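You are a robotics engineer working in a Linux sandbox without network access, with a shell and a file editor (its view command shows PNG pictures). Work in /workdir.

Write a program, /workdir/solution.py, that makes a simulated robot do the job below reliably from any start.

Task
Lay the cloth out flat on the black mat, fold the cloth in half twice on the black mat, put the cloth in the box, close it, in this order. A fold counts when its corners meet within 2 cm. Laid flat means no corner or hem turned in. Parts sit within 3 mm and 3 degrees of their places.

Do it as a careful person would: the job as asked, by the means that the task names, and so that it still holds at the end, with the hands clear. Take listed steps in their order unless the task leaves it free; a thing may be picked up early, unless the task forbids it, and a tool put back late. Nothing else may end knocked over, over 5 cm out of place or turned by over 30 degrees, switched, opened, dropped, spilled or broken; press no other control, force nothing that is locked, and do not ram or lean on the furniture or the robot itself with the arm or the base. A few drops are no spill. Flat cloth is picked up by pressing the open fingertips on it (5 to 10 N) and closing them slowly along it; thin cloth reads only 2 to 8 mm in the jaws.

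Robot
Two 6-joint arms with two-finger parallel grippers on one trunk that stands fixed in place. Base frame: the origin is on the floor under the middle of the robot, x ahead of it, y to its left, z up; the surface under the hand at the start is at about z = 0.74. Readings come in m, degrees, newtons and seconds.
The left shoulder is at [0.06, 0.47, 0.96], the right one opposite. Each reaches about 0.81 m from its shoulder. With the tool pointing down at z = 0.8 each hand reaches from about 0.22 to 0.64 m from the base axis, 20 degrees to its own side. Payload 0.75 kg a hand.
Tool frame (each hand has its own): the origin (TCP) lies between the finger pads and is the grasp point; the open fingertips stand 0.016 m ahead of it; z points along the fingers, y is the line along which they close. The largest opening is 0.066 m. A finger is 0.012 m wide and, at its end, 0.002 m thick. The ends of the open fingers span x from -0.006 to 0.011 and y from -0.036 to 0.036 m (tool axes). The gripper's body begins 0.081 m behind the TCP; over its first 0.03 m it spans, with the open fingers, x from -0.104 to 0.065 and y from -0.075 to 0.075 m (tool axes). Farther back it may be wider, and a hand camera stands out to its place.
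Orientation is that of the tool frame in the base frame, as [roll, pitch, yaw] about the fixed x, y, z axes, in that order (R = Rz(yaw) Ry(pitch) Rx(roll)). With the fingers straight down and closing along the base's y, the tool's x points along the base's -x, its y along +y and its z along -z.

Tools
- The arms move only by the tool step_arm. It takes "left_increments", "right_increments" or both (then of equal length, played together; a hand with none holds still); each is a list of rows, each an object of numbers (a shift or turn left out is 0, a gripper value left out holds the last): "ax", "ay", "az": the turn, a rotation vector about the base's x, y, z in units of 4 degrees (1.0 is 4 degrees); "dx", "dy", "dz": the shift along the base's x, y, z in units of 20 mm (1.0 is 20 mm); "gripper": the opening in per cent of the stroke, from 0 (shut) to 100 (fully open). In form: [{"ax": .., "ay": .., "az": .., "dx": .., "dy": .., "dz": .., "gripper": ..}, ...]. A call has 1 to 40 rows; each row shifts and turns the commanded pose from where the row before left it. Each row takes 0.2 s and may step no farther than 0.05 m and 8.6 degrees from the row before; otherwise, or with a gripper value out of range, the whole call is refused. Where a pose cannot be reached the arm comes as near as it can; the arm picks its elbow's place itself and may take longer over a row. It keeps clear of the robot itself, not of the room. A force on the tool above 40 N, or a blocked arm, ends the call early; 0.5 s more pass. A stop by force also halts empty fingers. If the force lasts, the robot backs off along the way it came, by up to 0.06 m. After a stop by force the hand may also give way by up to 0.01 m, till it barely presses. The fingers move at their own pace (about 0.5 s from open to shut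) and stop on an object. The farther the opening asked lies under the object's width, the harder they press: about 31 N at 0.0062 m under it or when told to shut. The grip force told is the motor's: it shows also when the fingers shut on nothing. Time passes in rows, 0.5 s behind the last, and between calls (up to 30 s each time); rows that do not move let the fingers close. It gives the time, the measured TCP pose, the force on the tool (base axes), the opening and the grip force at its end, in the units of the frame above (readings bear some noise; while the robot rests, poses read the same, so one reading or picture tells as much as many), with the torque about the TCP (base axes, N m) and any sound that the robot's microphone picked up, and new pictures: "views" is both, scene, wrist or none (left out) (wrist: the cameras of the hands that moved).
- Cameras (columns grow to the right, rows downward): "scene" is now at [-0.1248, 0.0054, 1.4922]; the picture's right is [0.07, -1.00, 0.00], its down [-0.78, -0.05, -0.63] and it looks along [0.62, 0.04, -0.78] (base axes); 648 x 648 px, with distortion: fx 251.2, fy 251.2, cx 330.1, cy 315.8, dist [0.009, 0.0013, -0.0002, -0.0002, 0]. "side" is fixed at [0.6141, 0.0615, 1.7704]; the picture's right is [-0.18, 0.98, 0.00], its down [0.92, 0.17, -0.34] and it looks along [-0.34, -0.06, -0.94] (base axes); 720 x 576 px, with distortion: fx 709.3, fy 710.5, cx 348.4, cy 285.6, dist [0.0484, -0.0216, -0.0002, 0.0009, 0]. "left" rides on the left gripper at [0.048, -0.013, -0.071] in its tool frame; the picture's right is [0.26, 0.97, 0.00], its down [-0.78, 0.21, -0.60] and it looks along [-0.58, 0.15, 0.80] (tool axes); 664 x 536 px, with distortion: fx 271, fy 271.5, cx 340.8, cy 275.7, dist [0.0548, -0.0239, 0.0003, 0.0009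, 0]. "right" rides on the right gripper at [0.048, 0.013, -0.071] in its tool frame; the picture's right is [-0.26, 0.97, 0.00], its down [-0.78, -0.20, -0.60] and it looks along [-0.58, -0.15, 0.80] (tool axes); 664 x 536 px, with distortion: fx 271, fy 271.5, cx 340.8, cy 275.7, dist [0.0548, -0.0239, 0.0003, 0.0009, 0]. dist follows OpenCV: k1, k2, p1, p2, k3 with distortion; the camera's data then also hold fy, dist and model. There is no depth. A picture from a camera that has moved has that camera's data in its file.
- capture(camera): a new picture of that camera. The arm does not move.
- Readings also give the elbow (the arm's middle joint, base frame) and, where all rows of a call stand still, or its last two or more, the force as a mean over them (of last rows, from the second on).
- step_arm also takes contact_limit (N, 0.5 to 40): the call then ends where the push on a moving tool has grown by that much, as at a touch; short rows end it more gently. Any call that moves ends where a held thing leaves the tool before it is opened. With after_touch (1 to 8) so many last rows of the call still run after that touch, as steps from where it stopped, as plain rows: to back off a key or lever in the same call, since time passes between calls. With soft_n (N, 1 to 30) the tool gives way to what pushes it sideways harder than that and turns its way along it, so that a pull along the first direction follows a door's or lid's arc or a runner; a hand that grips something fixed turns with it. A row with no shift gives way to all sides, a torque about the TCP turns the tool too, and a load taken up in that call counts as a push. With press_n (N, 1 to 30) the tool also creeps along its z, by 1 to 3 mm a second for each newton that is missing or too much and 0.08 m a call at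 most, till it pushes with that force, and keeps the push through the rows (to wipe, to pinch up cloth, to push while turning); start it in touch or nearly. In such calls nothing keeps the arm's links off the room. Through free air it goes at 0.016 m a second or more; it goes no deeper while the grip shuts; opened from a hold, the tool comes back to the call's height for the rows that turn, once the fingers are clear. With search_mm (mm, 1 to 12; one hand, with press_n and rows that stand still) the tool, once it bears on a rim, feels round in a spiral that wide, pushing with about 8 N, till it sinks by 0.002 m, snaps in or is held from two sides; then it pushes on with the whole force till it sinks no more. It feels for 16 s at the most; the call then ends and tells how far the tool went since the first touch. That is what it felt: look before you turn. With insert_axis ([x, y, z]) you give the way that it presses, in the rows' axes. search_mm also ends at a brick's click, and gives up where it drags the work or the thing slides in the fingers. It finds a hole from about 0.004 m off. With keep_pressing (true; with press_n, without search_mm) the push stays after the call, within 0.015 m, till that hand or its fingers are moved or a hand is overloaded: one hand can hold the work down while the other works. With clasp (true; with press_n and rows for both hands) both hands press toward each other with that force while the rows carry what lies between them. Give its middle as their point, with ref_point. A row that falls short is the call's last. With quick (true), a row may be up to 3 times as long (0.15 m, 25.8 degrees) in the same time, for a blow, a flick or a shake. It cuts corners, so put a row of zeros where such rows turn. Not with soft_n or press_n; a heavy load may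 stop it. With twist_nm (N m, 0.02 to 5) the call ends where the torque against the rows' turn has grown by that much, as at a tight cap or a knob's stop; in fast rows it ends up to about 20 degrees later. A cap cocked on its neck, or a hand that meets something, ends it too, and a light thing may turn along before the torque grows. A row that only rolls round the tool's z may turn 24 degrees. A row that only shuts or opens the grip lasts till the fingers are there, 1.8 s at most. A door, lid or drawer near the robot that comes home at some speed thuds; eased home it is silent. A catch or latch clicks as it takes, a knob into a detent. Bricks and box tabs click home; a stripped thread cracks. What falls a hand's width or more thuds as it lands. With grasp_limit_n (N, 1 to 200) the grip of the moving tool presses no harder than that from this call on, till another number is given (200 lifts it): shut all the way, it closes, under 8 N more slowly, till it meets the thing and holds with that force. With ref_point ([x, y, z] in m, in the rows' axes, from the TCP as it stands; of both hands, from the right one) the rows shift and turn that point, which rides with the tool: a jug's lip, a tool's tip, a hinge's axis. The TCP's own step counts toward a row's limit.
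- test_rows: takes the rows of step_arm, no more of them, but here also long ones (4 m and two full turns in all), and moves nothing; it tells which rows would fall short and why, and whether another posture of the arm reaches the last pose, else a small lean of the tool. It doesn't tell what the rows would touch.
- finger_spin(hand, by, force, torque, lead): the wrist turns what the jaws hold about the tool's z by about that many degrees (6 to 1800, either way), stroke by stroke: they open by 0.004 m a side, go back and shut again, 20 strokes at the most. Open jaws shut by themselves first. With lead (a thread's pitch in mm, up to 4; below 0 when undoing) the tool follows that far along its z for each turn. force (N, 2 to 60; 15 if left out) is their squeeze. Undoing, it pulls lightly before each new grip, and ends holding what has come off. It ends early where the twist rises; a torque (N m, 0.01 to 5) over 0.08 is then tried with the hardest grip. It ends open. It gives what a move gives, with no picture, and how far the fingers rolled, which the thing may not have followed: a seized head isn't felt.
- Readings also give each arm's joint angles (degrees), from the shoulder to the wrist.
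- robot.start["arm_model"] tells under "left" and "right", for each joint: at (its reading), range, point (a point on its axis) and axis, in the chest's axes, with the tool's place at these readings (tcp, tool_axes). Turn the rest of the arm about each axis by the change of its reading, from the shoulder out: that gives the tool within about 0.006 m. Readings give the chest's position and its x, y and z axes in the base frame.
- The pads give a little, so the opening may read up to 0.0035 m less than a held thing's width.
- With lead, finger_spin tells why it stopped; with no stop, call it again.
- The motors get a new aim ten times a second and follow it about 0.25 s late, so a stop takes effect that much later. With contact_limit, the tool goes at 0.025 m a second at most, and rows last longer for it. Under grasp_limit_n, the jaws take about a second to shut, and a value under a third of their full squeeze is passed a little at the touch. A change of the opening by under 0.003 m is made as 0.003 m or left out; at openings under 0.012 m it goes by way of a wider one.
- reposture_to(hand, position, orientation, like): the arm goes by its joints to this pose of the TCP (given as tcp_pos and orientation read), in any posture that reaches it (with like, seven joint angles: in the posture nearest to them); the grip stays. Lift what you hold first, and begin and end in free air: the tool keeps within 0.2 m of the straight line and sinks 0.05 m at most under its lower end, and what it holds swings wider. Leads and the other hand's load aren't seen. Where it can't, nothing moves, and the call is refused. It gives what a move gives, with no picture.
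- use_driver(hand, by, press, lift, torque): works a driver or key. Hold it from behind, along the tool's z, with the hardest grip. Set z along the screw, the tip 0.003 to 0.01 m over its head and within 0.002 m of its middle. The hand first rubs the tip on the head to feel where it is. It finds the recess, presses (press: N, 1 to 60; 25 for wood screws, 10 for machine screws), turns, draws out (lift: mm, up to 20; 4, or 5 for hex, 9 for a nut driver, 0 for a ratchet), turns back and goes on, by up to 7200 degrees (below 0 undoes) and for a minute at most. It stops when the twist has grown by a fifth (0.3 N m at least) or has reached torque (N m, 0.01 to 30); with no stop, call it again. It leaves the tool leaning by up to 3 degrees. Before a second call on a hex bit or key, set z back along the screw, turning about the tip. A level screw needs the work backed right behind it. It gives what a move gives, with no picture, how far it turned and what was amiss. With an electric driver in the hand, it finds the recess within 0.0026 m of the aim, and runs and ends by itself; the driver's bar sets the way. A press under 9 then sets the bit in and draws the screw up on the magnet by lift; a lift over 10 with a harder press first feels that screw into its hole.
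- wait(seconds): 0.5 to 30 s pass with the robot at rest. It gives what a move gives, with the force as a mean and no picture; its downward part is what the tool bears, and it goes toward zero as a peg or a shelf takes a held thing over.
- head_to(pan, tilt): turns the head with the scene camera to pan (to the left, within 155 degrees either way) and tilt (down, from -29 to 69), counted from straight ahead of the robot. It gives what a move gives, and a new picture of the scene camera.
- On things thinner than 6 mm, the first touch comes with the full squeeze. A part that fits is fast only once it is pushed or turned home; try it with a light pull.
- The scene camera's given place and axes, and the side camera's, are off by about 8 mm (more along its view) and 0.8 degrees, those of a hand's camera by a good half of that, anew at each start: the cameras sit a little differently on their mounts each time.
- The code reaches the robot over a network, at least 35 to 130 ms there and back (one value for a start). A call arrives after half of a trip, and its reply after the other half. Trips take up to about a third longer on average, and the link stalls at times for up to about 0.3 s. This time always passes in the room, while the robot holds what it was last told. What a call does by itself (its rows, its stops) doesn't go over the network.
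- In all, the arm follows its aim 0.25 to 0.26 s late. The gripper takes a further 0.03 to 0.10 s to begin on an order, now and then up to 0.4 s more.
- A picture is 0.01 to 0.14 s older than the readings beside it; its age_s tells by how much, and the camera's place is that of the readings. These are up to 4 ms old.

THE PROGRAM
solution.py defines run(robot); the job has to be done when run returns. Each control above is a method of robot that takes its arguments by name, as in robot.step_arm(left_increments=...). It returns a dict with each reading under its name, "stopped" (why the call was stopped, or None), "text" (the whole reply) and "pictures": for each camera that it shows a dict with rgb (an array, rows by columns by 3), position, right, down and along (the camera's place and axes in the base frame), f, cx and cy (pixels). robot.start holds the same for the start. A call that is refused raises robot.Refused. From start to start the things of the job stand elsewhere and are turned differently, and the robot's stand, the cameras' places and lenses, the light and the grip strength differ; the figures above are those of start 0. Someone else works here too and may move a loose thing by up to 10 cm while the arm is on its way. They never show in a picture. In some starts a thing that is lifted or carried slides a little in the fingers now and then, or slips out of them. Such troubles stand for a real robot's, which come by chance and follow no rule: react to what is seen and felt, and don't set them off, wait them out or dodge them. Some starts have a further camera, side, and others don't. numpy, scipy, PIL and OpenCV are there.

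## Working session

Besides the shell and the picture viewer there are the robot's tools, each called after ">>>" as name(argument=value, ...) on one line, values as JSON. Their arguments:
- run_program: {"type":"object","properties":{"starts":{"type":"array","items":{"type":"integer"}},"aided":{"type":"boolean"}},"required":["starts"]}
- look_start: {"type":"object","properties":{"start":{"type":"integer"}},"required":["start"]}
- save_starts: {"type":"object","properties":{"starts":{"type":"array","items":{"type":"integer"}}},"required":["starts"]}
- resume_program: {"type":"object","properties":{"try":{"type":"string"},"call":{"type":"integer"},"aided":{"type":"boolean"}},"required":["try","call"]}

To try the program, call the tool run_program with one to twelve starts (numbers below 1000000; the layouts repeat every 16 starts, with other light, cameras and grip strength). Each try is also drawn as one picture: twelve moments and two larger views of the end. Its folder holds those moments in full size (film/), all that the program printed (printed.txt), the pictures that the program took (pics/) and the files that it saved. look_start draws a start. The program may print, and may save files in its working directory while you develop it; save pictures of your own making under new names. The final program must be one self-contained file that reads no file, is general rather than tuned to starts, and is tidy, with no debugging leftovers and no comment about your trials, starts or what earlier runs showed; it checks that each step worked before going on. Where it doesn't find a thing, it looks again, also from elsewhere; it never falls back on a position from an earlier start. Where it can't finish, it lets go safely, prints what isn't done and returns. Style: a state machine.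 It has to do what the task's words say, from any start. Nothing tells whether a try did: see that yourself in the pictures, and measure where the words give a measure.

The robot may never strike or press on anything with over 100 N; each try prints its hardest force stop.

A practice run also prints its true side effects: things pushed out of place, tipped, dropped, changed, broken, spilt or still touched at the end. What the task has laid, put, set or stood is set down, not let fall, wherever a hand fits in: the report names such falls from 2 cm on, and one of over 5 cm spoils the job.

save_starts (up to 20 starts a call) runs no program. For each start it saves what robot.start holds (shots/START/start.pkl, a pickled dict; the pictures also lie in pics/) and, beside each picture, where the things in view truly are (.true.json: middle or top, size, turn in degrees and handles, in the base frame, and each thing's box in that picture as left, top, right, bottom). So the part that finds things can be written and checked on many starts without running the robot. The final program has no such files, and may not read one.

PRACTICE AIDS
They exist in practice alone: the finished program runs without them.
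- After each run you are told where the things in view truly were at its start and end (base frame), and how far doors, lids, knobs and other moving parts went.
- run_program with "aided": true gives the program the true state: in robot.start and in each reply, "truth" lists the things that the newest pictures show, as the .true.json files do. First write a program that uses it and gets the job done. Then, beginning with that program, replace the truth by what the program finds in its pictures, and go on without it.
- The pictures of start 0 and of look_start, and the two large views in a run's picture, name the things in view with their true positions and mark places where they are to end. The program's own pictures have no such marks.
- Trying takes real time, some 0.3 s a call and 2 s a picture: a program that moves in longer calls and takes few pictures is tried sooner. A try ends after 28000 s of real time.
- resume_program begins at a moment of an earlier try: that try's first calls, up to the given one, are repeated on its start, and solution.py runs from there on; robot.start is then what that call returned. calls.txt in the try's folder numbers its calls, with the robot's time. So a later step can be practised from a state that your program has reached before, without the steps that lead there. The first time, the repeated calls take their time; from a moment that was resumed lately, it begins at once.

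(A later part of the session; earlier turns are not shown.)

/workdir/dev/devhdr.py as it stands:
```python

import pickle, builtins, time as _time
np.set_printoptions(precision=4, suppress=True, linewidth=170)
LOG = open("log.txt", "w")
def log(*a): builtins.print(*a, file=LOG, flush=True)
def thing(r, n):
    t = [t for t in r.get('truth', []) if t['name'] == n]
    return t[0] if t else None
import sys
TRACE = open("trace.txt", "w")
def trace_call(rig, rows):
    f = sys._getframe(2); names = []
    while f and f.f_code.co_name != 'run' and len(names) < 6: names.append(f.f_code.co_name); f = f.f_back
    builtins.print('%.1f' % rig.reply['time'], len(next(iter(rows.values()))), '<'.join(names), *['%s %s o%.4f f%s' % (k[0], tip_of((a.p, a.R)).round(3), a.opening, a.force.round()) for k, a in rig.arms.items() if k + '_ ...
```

View /workdir/view/m.png

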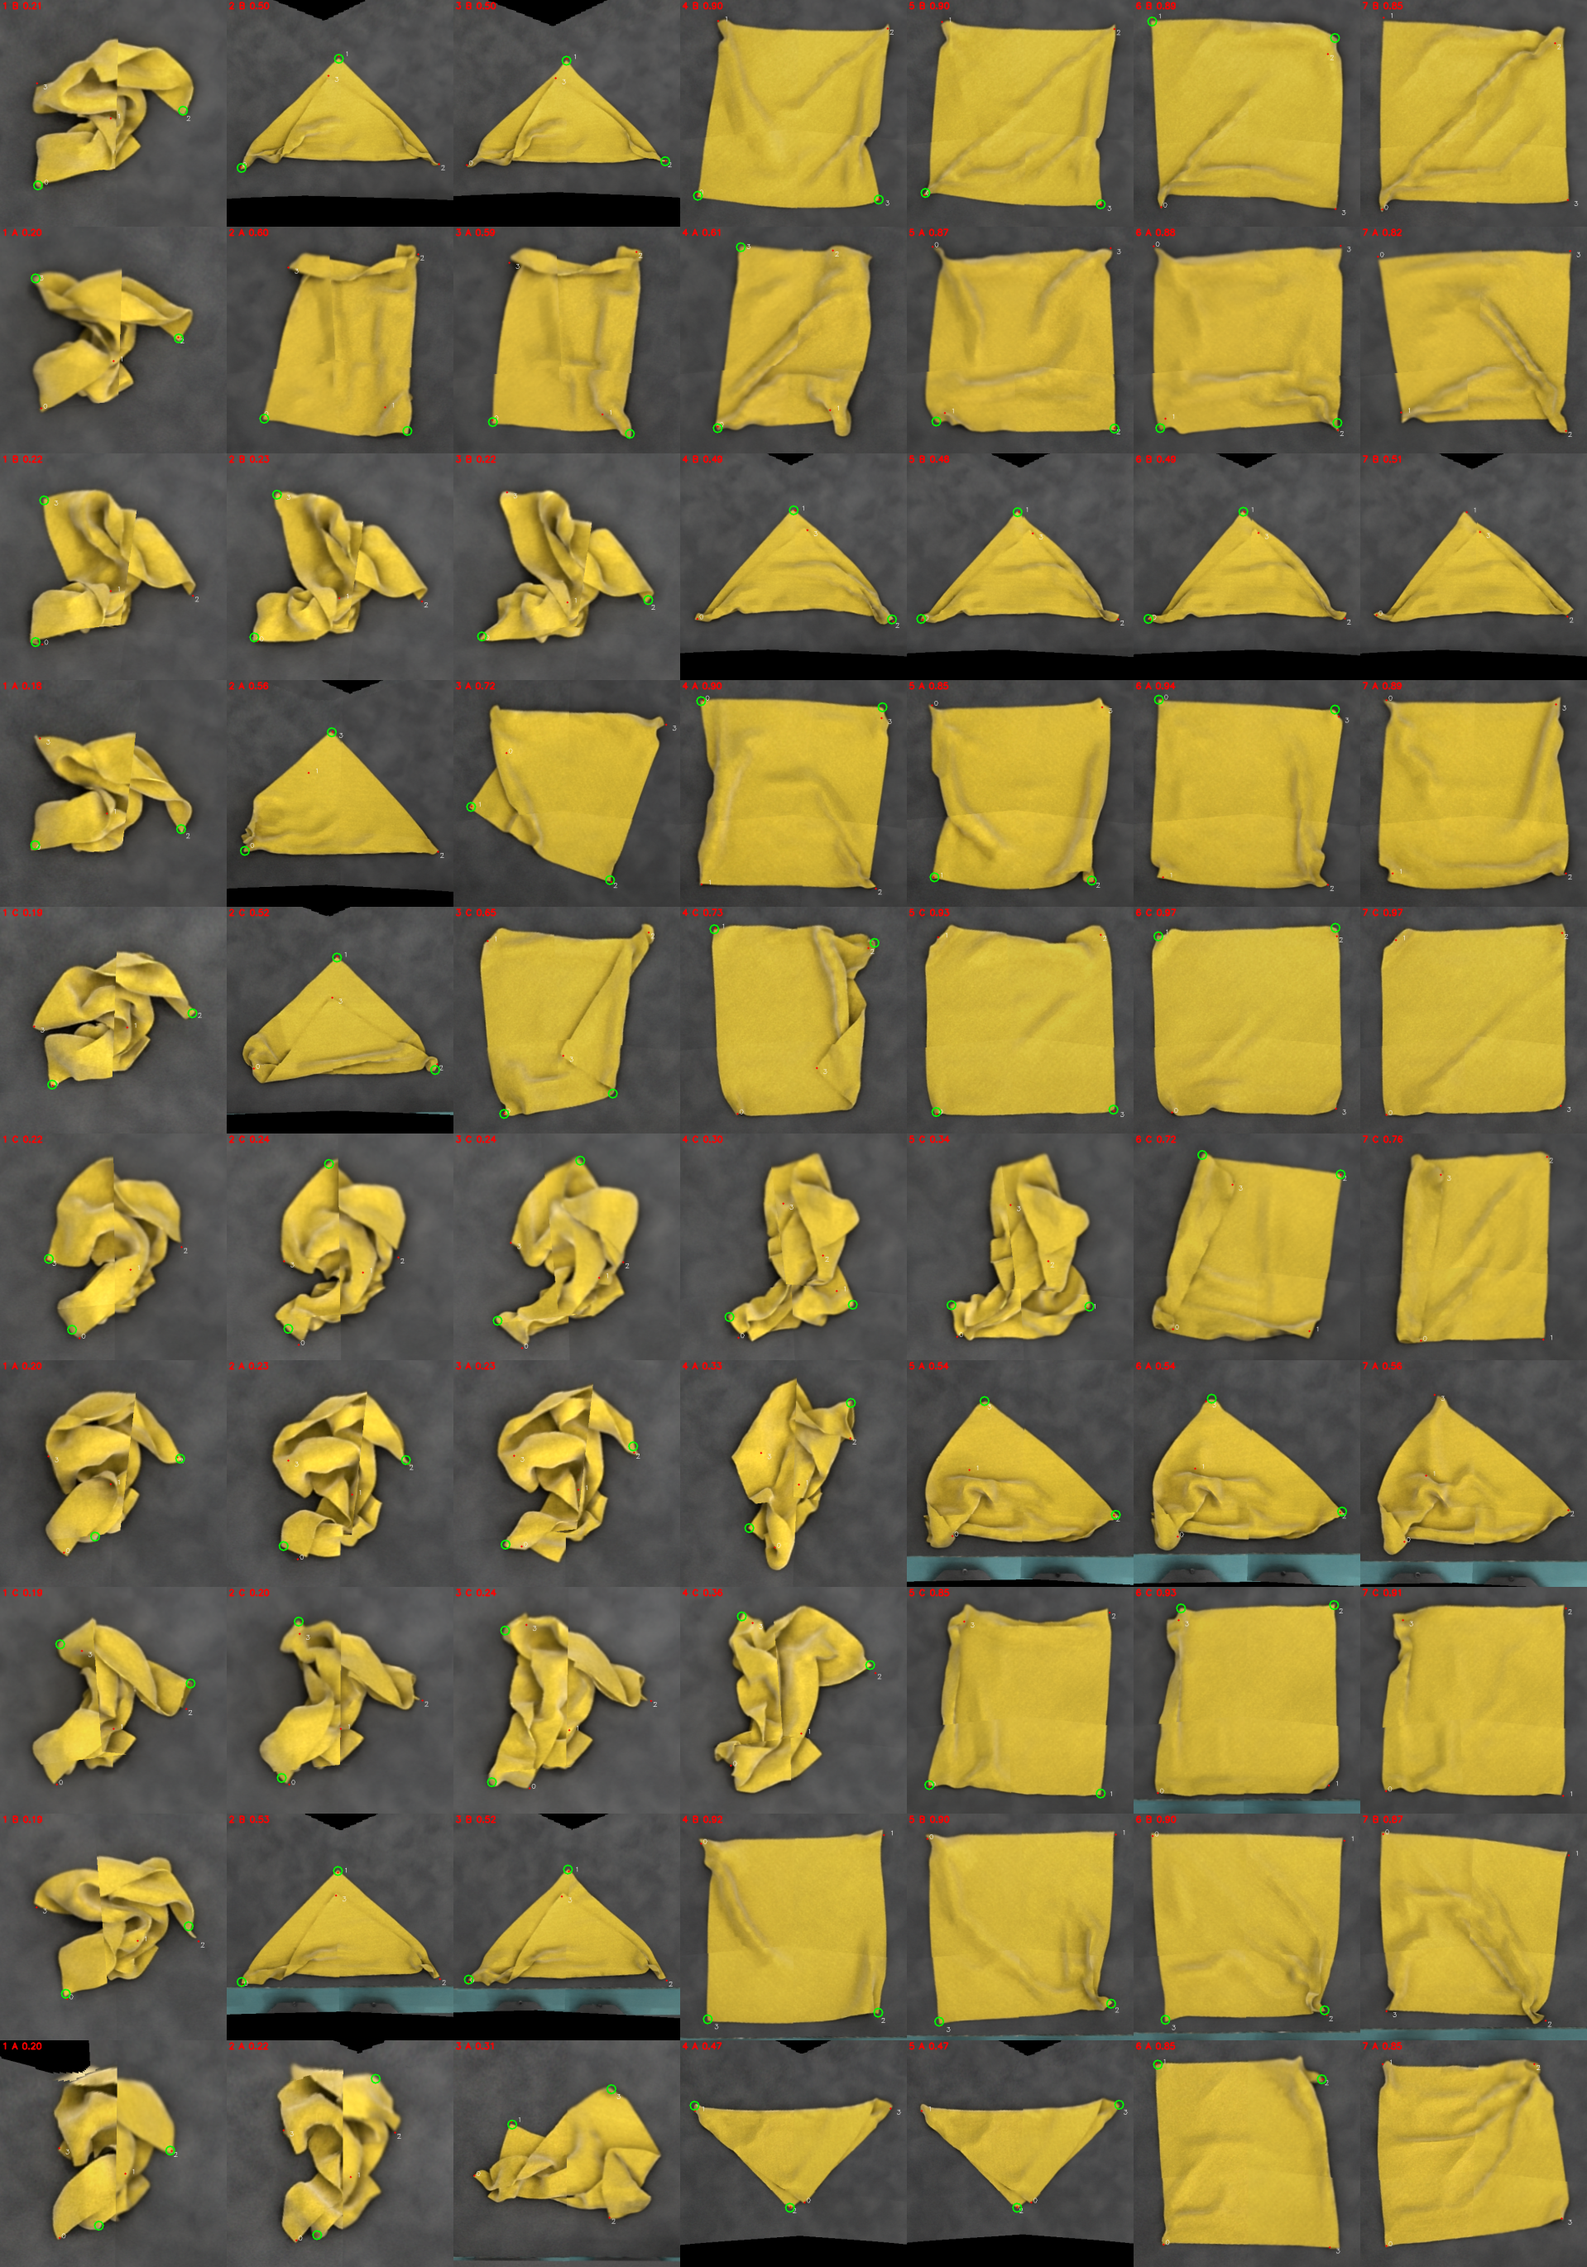

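```bash
cd /workdir; wc -l src/*.py dev/common.py dev/devhdr.py dev/e34.py; cat src/a_head.py src/b_arm.py
```

```text
   93 src/a_head.py
  338 src/b_arm.py
  207 src/c_rigid.py
  163 src/d_room.py
  231 src/e_sight.py
  132 src/f_hands.py
  102 src/g_box.py
   80 src/g_spread.py
   77 dev/common.py
   14 dev/devhdr.py
   27 dev/e34.py
 1464 total
"""Spread a crumpled cloth, fold it twice, put it in its box and close the box."""
import math

import cv2
import numpy as np
from scipy import ndimage
from scipy.optimize import least_squares
from scipy.spatial import ConvexHull
from scipy.spatial.transform import Rotation

SIDES = ("left", "right")
SIGN = {"left": 1.0, "right": -1.0}
OTHER = {"left": "right", "right": "left"}
NEAREST_HAND = {"box": "left", "lid": "right"}
UP = np.array([0.0, 0.0, 1.0])

TABLE = 0.740                 # height of the mat
TIP = 0.016                   # fingertips ahead of the TCP
STROKE = 0.066                # largest opening of the jaws
BOX_HALF, BOX_HEIGHT = 0.108, 0.060
LID_PLATE = (0.010, 0.014)    # lower and upper face of the lid's plate over its foot
LID_HEIGHT = 0.039            # top of its handle
CLOTH = 0.315                 # side of the cloth


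class Trouble(Exception):
    """A step cannot be carried out."""


# ---------------------------------------------------------------- geometry

def rot_x(deg):
    c, s = math.cos(math.radians(deg)), math.sin(math.radians(deg))
    return np.array([[1, 0, 0], [0, c, -s], [0, s, c]])


def rot_y(deg):
    c, s = math.cos(math.radians(deg)), math.sin(math.radians(deg))
    return np.array([[c, 0, s], [0, 1, 0], [-s, 0, c]])


def rot_z(deg):
    c, s = math.cos(math.radians(deg)), math.sin(math.radians(deg))
    return np.array([[c, -s, 0], [s, c, 0], [0, 0, 1]])


def turn(vector):
    """Matrix of a rotation vector in degrees."""
    return cv2.Rodrigues(np.radians(np.asarray(vector, float)))[0]


def turn_vector(matrix):
    return Rotation.from_matrix(matrix).as_rotvec(degrees=True)


def norm(v):
    return float(np.linalg.norm(v))


def unit(v):
    return np.asarray(v, float) / max(norm(v), 1e-9)


def heading(v):
    return math.degrees(math.atan2(v[1], v[0]))


def direction(deg):
    return np.array([math.cos(math.radians(deg)), math.sin(math.radians(deg))])


def across(v):
    return np.array([-v[1], v[0]])


def wrap(deg, period=360.0):
    return (deg + period / 2) % period - period / 2


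def at_height(xy, z):
    return np.array([xy[0], xy[1], z], float)


def hand_axes(closing, lean=0.0):
    """Fingers down, closing along the heading `closing`, leaned about that line."""
    return rot_z(closing - 90.0) @ rot_y(180.0 - lean)


def square(place, half):
    """The four corners of a square at place = (x, y, yaw)."""
    u = direction(place[2]) * half
    return np.array([place[:2] + a * u + b * across(u) for a, b in ((1, 1), (-1, 1), (-1, -1), (1, -1))])


# ---------------------------------------------------------------- arms

class Arm:
    """Kinematics of one arm, with its calibration and the state of its soft joints.

    Joints (degrees): waist, shoulder, elbow, forearm roll, wrist pitch, wrist roll.
    """
    LOW = np.array([-110.0, -60.0, 6.0, -80.0, 10.0, -165.0])
    HIGH = np.array([110.0, 77.5, 150.0, 80.0, 118.0, 165.0])
    BAND = np.array([0.12, 0.92, 0.42, 0.10, 0.15, 0.12])       # half the dead band of friction
    GIVE = np.array([0.8, 0.25, 0.23, 3.0, 0.9, 3.0])           # degrees per N m
    BALLS = np.array([(0.0, y, -0.085, 0.033) for y in (-0.05, -0.025, 0.0, 0.025, 0.05)]
                     + [(x, 0.0, -0.118, 0.033) for x in (-0.08, -0.05)] + [(0.045, 0.0, -0.076, 0.024)]
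                     + [(0.0, 0.0, z, 0.036) for z in (-0.13, -0.165, -0.2)]
                     + [(0.0, y, z, r) for y in (-0.024, 0.024) for z, r in ((-0.045, 0.030), (-0.005, 0.021))])

    def __init__(self, side, start):
        model = start["arm_model"][side]
        points = np.array(model["point"])
        self.side = side
        self.shoulder = points[1] + np.array(start["chest position"])
        self.upper = norm(points[3] - points[1])
        self.fore = norm(points[5] - points[3])
        self.hand = norm(model["tcp"] - points[5])
        self.offsets = np.zeros(6)          # true minus read joint angles
        self.shift = np.zeros(3)            # true minus given place of the arm's foot
        self.slack = np.zeros(6)            # where each joint stands in its dead band, -1 to 1
        self.push = 0.0                     # downward force of the last row
        self.read(start)
        self.rebase()
        picture = start["pictures"][side]
        p, R = self.forward(self.q)
        self.lens = picture
        self.given_mount = (R.T @ (np.array(picture["position"]) - p), R.T @ camera_axes(picture))
        self.mount = self.given_mount

    def correct(self, errors):
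        """Takes joint offsets (degrees), the camera's shift and turn (mm, degrees) and the foot's shift (mm)."""
        position, axes = self.given_mount
        self.offsets = errors[:6]
        self.mount = (position + axes @ errors[6:9] / 1000, axes @ turn(errors[9:12]))
        self.shift = errors[12:15] / 1000

    def frames(self, q):
        a = rot_z(q[0]) @ rot_y(q[1])
        b = a @ rot_y(q[2])
        c = b @ rot_z(q[3])
        R = c @ rot_y(q[4]) @ rot_z(q[5])
        elbow = self.shoulder + a[:, 2] * self.upper
        wrist = elbow + b[:, 2] * self.fore
        axes = np.array([UP, a[:, 1], a[:, 1], b[:, 2], c[:, 1], R[:, 2]])
        points = np.array([self.shoulder, self.shoulder, elbow, wrist, wrist, wrist])
        return wrist + R[:, 2] * self.hand, R, axes, points

    def forward(self, q):
        return self.frames(q)[:2]

    def inverse(self, p, R):
        w = p - R[:, 2] * self.hand - self.shoulder
        cos = (w @ w - self.upper ** 2 - self.fore ** 2) / (2 * self.upper * self.fore)
        elbow = math.acos(min(1.0, max(-1.0, cos)))
        shoulder = math.atan2(math.hypot(w[0], w[1]), w[2]) - math.atan2(
            self.fore * math.sin(elbow), self.upper + self.fore * math.cos(elbow))
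        waist, shoulder, elbow = heading(w), math.degrees(shoulder), math.degrees(elbow)
        W = (rot_z(waist) @ rot_y(shoulder + elbow)).T @ R
        wrist = (math.atan2(W[1, 2], W[0, 2]), math.acos(min(1.0, max(-1.0, W[2, 2]))),
                 math.atan2(W[2, 1], -W[2, 0]))
        return np.r_[waist, shoulder, elbow, np.degrees(wrist)]

    def joints_for(self, p, R):
        """The joint readings at which the tool truly has this pose."""
        return self.inverse(p - self.shift, R) - self.offsets

    def pose_at(self, q):
        """The true pose of the tool at these joint readings."""
        p, R = self.forward(q + self.offsets)
        return p + self.shift, R

    def margin(self, p, R):
        """Degrees left to the nearest joint limit; below zero where the pose is out of reach."""
        q = self.joints_for(p, R)
        return float(min((q - self.LOW).min(), (self.HIGH - q).min()))

    @staticmethod
    def sag(q):
        a, b, c = np.sin(np.radians([q[1], q[1] + q[2], q[1] + q[2] + q[4]]))
        return np.array([0.0, 0.85 * a + 0.95 * b, 0.28 * b, 0.0, 0.2 * c, 0.0])

    def read(self, reply):
        R = Rotation.from_euler("xyz", reply[self.side + "_orientation"], degrees=True).as_matrix()
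        self.q = self.inverse(np.array(reply[self.side + "_tcp_pos"]), R)
        self.p, self.R = self.pose_at(self.q)
        self.opening = reply[self.side + "_opening"]
        self.force = np.array(reply.get(self.side + "_mean force", reply[self.side + "_wrist_force"]))

    def aim_for(self, q, push):
        """The motors' aim that brings the joints to q and presses down there."""
        p, _, axes, points = self.frames(q)
        bend = self.GIVE * np.einsum("ij,ij->i", np.cross(points - p, UP * push), axes)
        return q - self.sag(q) + self.BAND * self.slack + bend

    def rebase(self, push=0.0):
        """The motors' aim follows from where the arm has come to rest."""
        self.goal = self.q.copy()
        self.aim = self.aim_for(self.q, push)

    def rows(self, path):
        """Rows for step_arm along (joints, opening, push) steps, made good for sag and friction."""
        rows = []
        p0, R0 = self.forward(self.aim)
        for q, opening, self.push in path:
            moving = np.abs(q - self.goal) > 0.04
            self.slack = np.where(moving, np.sign(q - self.goal), self.slack)
            self.goal = np.where(moving, q, self.goal)
            self.aim = self.aim_for(q, self.push)
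            p1, R1 = self.forward(self.aim)
            shift, twist = (p1 - p0) / 0.02, turn_vector(R1 @ R0.T) / 4.0
            shift *= min(1.0, 2.45 / max(norm(shift), 1e-9))
            twist *= min(1.0, 2.1 / max(norm(twist), 1e-9))
            p0, R0 = p0 + shift * 0.02, turn(twist * 4.0) @ R0
            row = dict(zip(("dx", "dy", "dz", "ax", "ay", "az"), map(float, np.r_[shift, twist].round(6))))
            if opening is not None:
                row["gripper"] = float(np.clip(100.0 * opening / STROKE, 0.0, 100.0))
            rows.append(row)
        self.aim = self.inverse(p0, R0)
        return rows

    def balls(self, pose):
        """Balls (x, y, z, radius) that hold the hand and the forearm."""
        joints = self.frames(self.inverse(*pose))[3]
        forearm = np.c_[np.linspace(joints[2], joints[3], 7), np.full(7, 0.042)]
        return np.vstack([np.c_[pose[0] + self.BALLS[:, :3] @ pose[1].T, self.BALLS[:, 3]], forearm])

    def camera_pose(self, q):
        p, R = self.pose_at(q)
        return p + R @ self.mount[0], R @ self.mount[1]


# ---------------------------------------------------------------- cameras

def camera_axes(picture):
    u, _, v = np.linalg.svd(np.array([picture["right"], picture["down"], picture["along"]], float).T)
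    return u @ v


class View:
    """A picture with the pose of its camera."""

    def __init__(self, name, picture, q=None, opening=None):
        self.name, self.q, self.opening = name, q, opening
        self.rgb = np.asarray(picture["rgb"])
        self.given_pose = np.array(picture["position"], float), camera_axes(picture)
        self.C, self.R = self.given_pose
        self.f = picture["f"]
        self.K = np.array([[self.f, 0, picture["cx"]], [0, picture.get("fy", self.f), picture["cy"]], [0, 0, 1.0]])
        self.dist = np.array(picture.get("dist", np.zeros(5)), float)
        self.free = np.ones(self.rgb.shape[:2], bool)       # pixels that no finger covers

    def project(self, points):
        c = (np.asarray(points, float).reshape(-1, 3) - self.C) @ self.R
        x = c[:, :2] / np.maximum(c[:, 2:], 1e-3)
        r2 = np.minimum((x * x).sum(1, keepdims=True), 2.6)
        k1, k2, p1, p2, k3 = self.dist
        xy = x[:, :1] * x[:, 1:]
        tangential = np.hstack([2 * p1 * xy + p2 * (r2 + 2 * x[:, :1] ** 2), 2 * p2 * xy + p1 * (r2 + 2 * x[:, 1:] ** 2)])
        x = x * (1 + r2 * (k1 + r2 * (k2 + r2 * k3))) + np.where(r2 < 2.6, tangential, 0.0)
        return x * [self.K[0, 0], self.K[1, 1]] + self.K[:2, 2]

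    def normalised(self, pixels):
        return cv2.undistortPoints(np.asarray(pixels, float).reshape(-1, 1, 2), self.K, self.dist).reshape(-1, 2)

    def rays(self, pixels):
        x = self.normalised(pixels)
        return np.c_[x, np.ones(len(x))] @ self.R.T

    def on_plane(self, pixels, z):
        d = self.rays(pixels)
        return self.C + d * (z - self.C[2]) / np.minimum(d[:, 2:], -1e-3)

    def region(self, points):
        """Mask of the convex hull of these points in space."""
        mask = np.zeros(self.rgb.shape[:2], np.uint8)
        hull = cv2.convexHull(np.clip(self.project(points), -4000, 4000).astype(np.int32))
        return cv2.fillConvexPoly(mask, hull, 1) > 0


def finger_points(opening, side):
    """Points in the tool frame whose hull holds one finger (side is 1 or -1)."""
    levels = ((0.017, -0.005, 0.008, 0.004), (-0.032, -0.015, 0.018, 0.037), (-0.06, -0.025, 0.014, 0.038))
    return np.array([[x, side * (opening / 2 + y), z] for z, x0, x1, wide in levels
                     for x in (x0, x1) for y in (-0.003, wide)])


# ---------------------------------------------------------------- the robot

class Rig:
    """Moves the arms in true base coordinates and takes calibrated pictures."""

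    def __init__(self, robot):
        self.robot = robot
        self.arms = {side: Arm(side, robot.start) for side in SIDES}
        self.scene_error = np.zeros(6)
        self.reply = robot.start
        self.stopped = ""

    def take(self, reply):
        self.reply = reply
        for arm in self.arms.values():
            arm.read(reply)

    def spaces(self, lefts, rights):
        """Distance between the two arms for every pair of these poses."""
        a = np.array([self.arms["left"].balls(pose) for pose in lefts])[:, None, :, None]
        b = np.array([self.arms["right"].balls(pose) for pose in rights])[None, :, None, :]
        return (np.linalg.norm(a[..., :3] - b[..., :3], axis=-1) - a[..., 3] - b[..., 3]).min((2, 3))

    def space_along(self, paths):
        """The least distance between the arms on these paths."""
        length = len(next(iter(paths.values())))
        poses = [[arm.pose_at(paths[side][k][0] if side in paths else arm.q) for k in range(length)] for side, arm in self.arms.items()]
        return min(self.spaces([left], [right])[0, 0] for left, right in zip(*poses))

    def play(self, paths, contact=False, **options):
        """Runs equally long paths of (joints, opening, push); False if the robot stopped early."""
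        if self.space_along(paths) < min(0.0, self.space_along({"left": [(self.arms["left"].q,)]}) - 0.002):
            raise Trouble("the arms would meet")
        for first in range(0, len(next(iter(paths.values()))), 40):
            rows = {side + "_increments": self.arms[side].rows(path[first:first + 40]) for side, path in paths.items()}
            self.take(self.robot.step_arm(**rows, **options))
            short = [str(text) for key, text in self.reply.items() if "out of reach" in key]
            self.stopped = self.reply["stopped"] or " ".join(short)
            trace_call(self, rows)  #dev
            if self.stopped:
                log('   STOP t=%.0f' % self.reply['time'], self.stopped[:150])  #dev
                break
        for side in paths:
            if self.stopped or not contact:
                self.arms[side].rebase(self.arms[side].push if self.slipped() else 0.0)
        if short and not contact:
            raise Trouble("an arm fell short of its way")
        return not self.stopped

    def slipped(self):
        """Whether the last move was stopped only because something moved in the jaws."""
        return "left the tool" in self.stopped

    def follow(self, routes, opening=None, step=0.025, twist=6.0, rest=1, **options):
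        """Straight lines through the poses (p, R) of each hand's route, the hands in step."""
        starts = {side: self.arms[side].pose_at(self.arms[side].goal) for side in routes}
        paths = {side: [] for side in routes}
        for leg in range(len(next(iter(routes.values())))):
            moves = {side: (route[leg][0] - starts[side][0], turn_vector(route[leg][1] @ starts[side][1].T))
                     for side, route in routes.items()}
            count = max(1, math.ceil(max(max(norm(d) / step, norm(w) / twist) for d, w in moves.values())))
            for side, (d, w) in moves.items():
                p, R = starts[side]
                paths[side] += [(self.arms[side].joints_for(p + d * t, turn(w * t) @ R), opening, 0.0)
                                for t in np.arange(1, count + 1) / count]
                starts[side] = routes[side][leg]
        return self.play({side: path + path[-1:] * rest for side, path in paths.items()}, **options)

    def go(self, poses, **options):
        return self.follow({side: [pose] for side, pose in poses.items()}, **options)

    def settle(self, poses, within=0.0012, tries=3, **options):
        """Goes to these poses and corrects what is left."""
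        for _ in range(tries):
            if not self.go(poses, **options):
                return False
            if all(norm(self.arms[side].p - p) < within for side, (p, _) in poses.items()):
                break
        return True

    def swing_paths(self, poses, opening, rest):
        goals = {side: self.arms[side].joints_for(*pose) for side, pose in poses.items()}
        count = 1
        for side, q in goals.items():
            arm = self.arms[side]
            way = [arm.forward(arm.goal + (q - arm.goal) * t) for t in np.linspace(0, 1, 9)]
            for (p0, R0), (p1, R1) in zip(way, way[1:]):
                count = max(count, math.ceil(8 * max(norm(p1 - p0) / 0.04, norm(turn_vector(R1 @ R0.T)) / 7.8)))
        steps = np.r_[np.arange(1, count + 1) / count, np.ones(rest)]
        return {side: [(self.arms[side].goal + (q - self.arms[side].goal) * t, opening, 0.0) for t in steps] for side, q in goals.items()}

    def swing(self, poses, opening=None, rest=1):
        """Moves through free air by the joints; two arms that would come close go one after the other."""
        turns = [poses] + [{side: pose} for side, pose in poses.items() if len(poses) > 1]
        paths = [self.swing_paths(part, opening, rest) for part in turns]
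        spaces = [min(0.02, self.space_along(path)) for path in paths]
        first = int(np.argmax(spaces))
        self.play(paths[first])
        others = {side: pose for side, pose in poses.items() if side not in turns[first]}
        if others:
            self.play(self.swing_paths(others, opening, rest))

    def parked(self, side):
        arm = self.arms[side]
        return arm.shoulder + [0.25, -0.05 * SIGN[side], 0.06], hand_axes(90.0 - 11.0 * SIGN[side])

    def park(self, sides=SIDES, opening=None):
        """Takes these hands out of the way and out of the head's view."""
        away = {side: self.parked(side) for side in sides if norm(self.arms[side].p - self.parked(side)[0]) > 0.03}
        if away:
            self.swing(away, opening)

    def look(self, name):
        picture = self.robot.capture(camera=name)["pictures"][name]
        arm = self.arms.get(name)
        return self.place_view(View(name, picture, arm.q.copy(), arm.opening) if arm else View(name, picture))

    def pose_of(self, view):
        if view.name in self.arms:
            return self.arms[view.name].camera_pose(view.q)
        return view.given_pose[0] + self.scene_error[:3] / 1000, turn(self.scene_error[3:]) @ view.given_pose[1]

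    def place_view(self, view):
        """Gives the view its calibrated pose and masks the fingers in it."""
        view.C, view.R = self.pose_of(view)
        if view.name in self.arms:
            arm = self.arms[view.name]
            p, R = arm.pose_at(view.q)
            covered = np.zeros_like(view.free)
            for finger in (1, -1):
                covered |= view.region(p + finger_points(view.opening, finger) @ R.T)
            view.free = ~ndimage.binary_dilation(np.maximum.accumulate(covered, axis=0), iterations=5)
        return view

    def viewpoint(self, side, target, distance, lean, roll, row=115):
        """Tool pose from which the hand's camera sees the target above the fingers."""
        arm = self.arms[side]
        ray = arm.mount[1] @ unit([0.0, (row - arm.lens["cy"]) / arm.lens["f"], 1.0])
        p = np.asarray(target, float)
        for _ in range(4):
            R = rot_z(heading(p - arm.shoulder)) @ rot_y(180.0 - lean) @ rot_z(roll)
            p = target - R @ (ray * distance + arm.mount[0])
        return p, R
```

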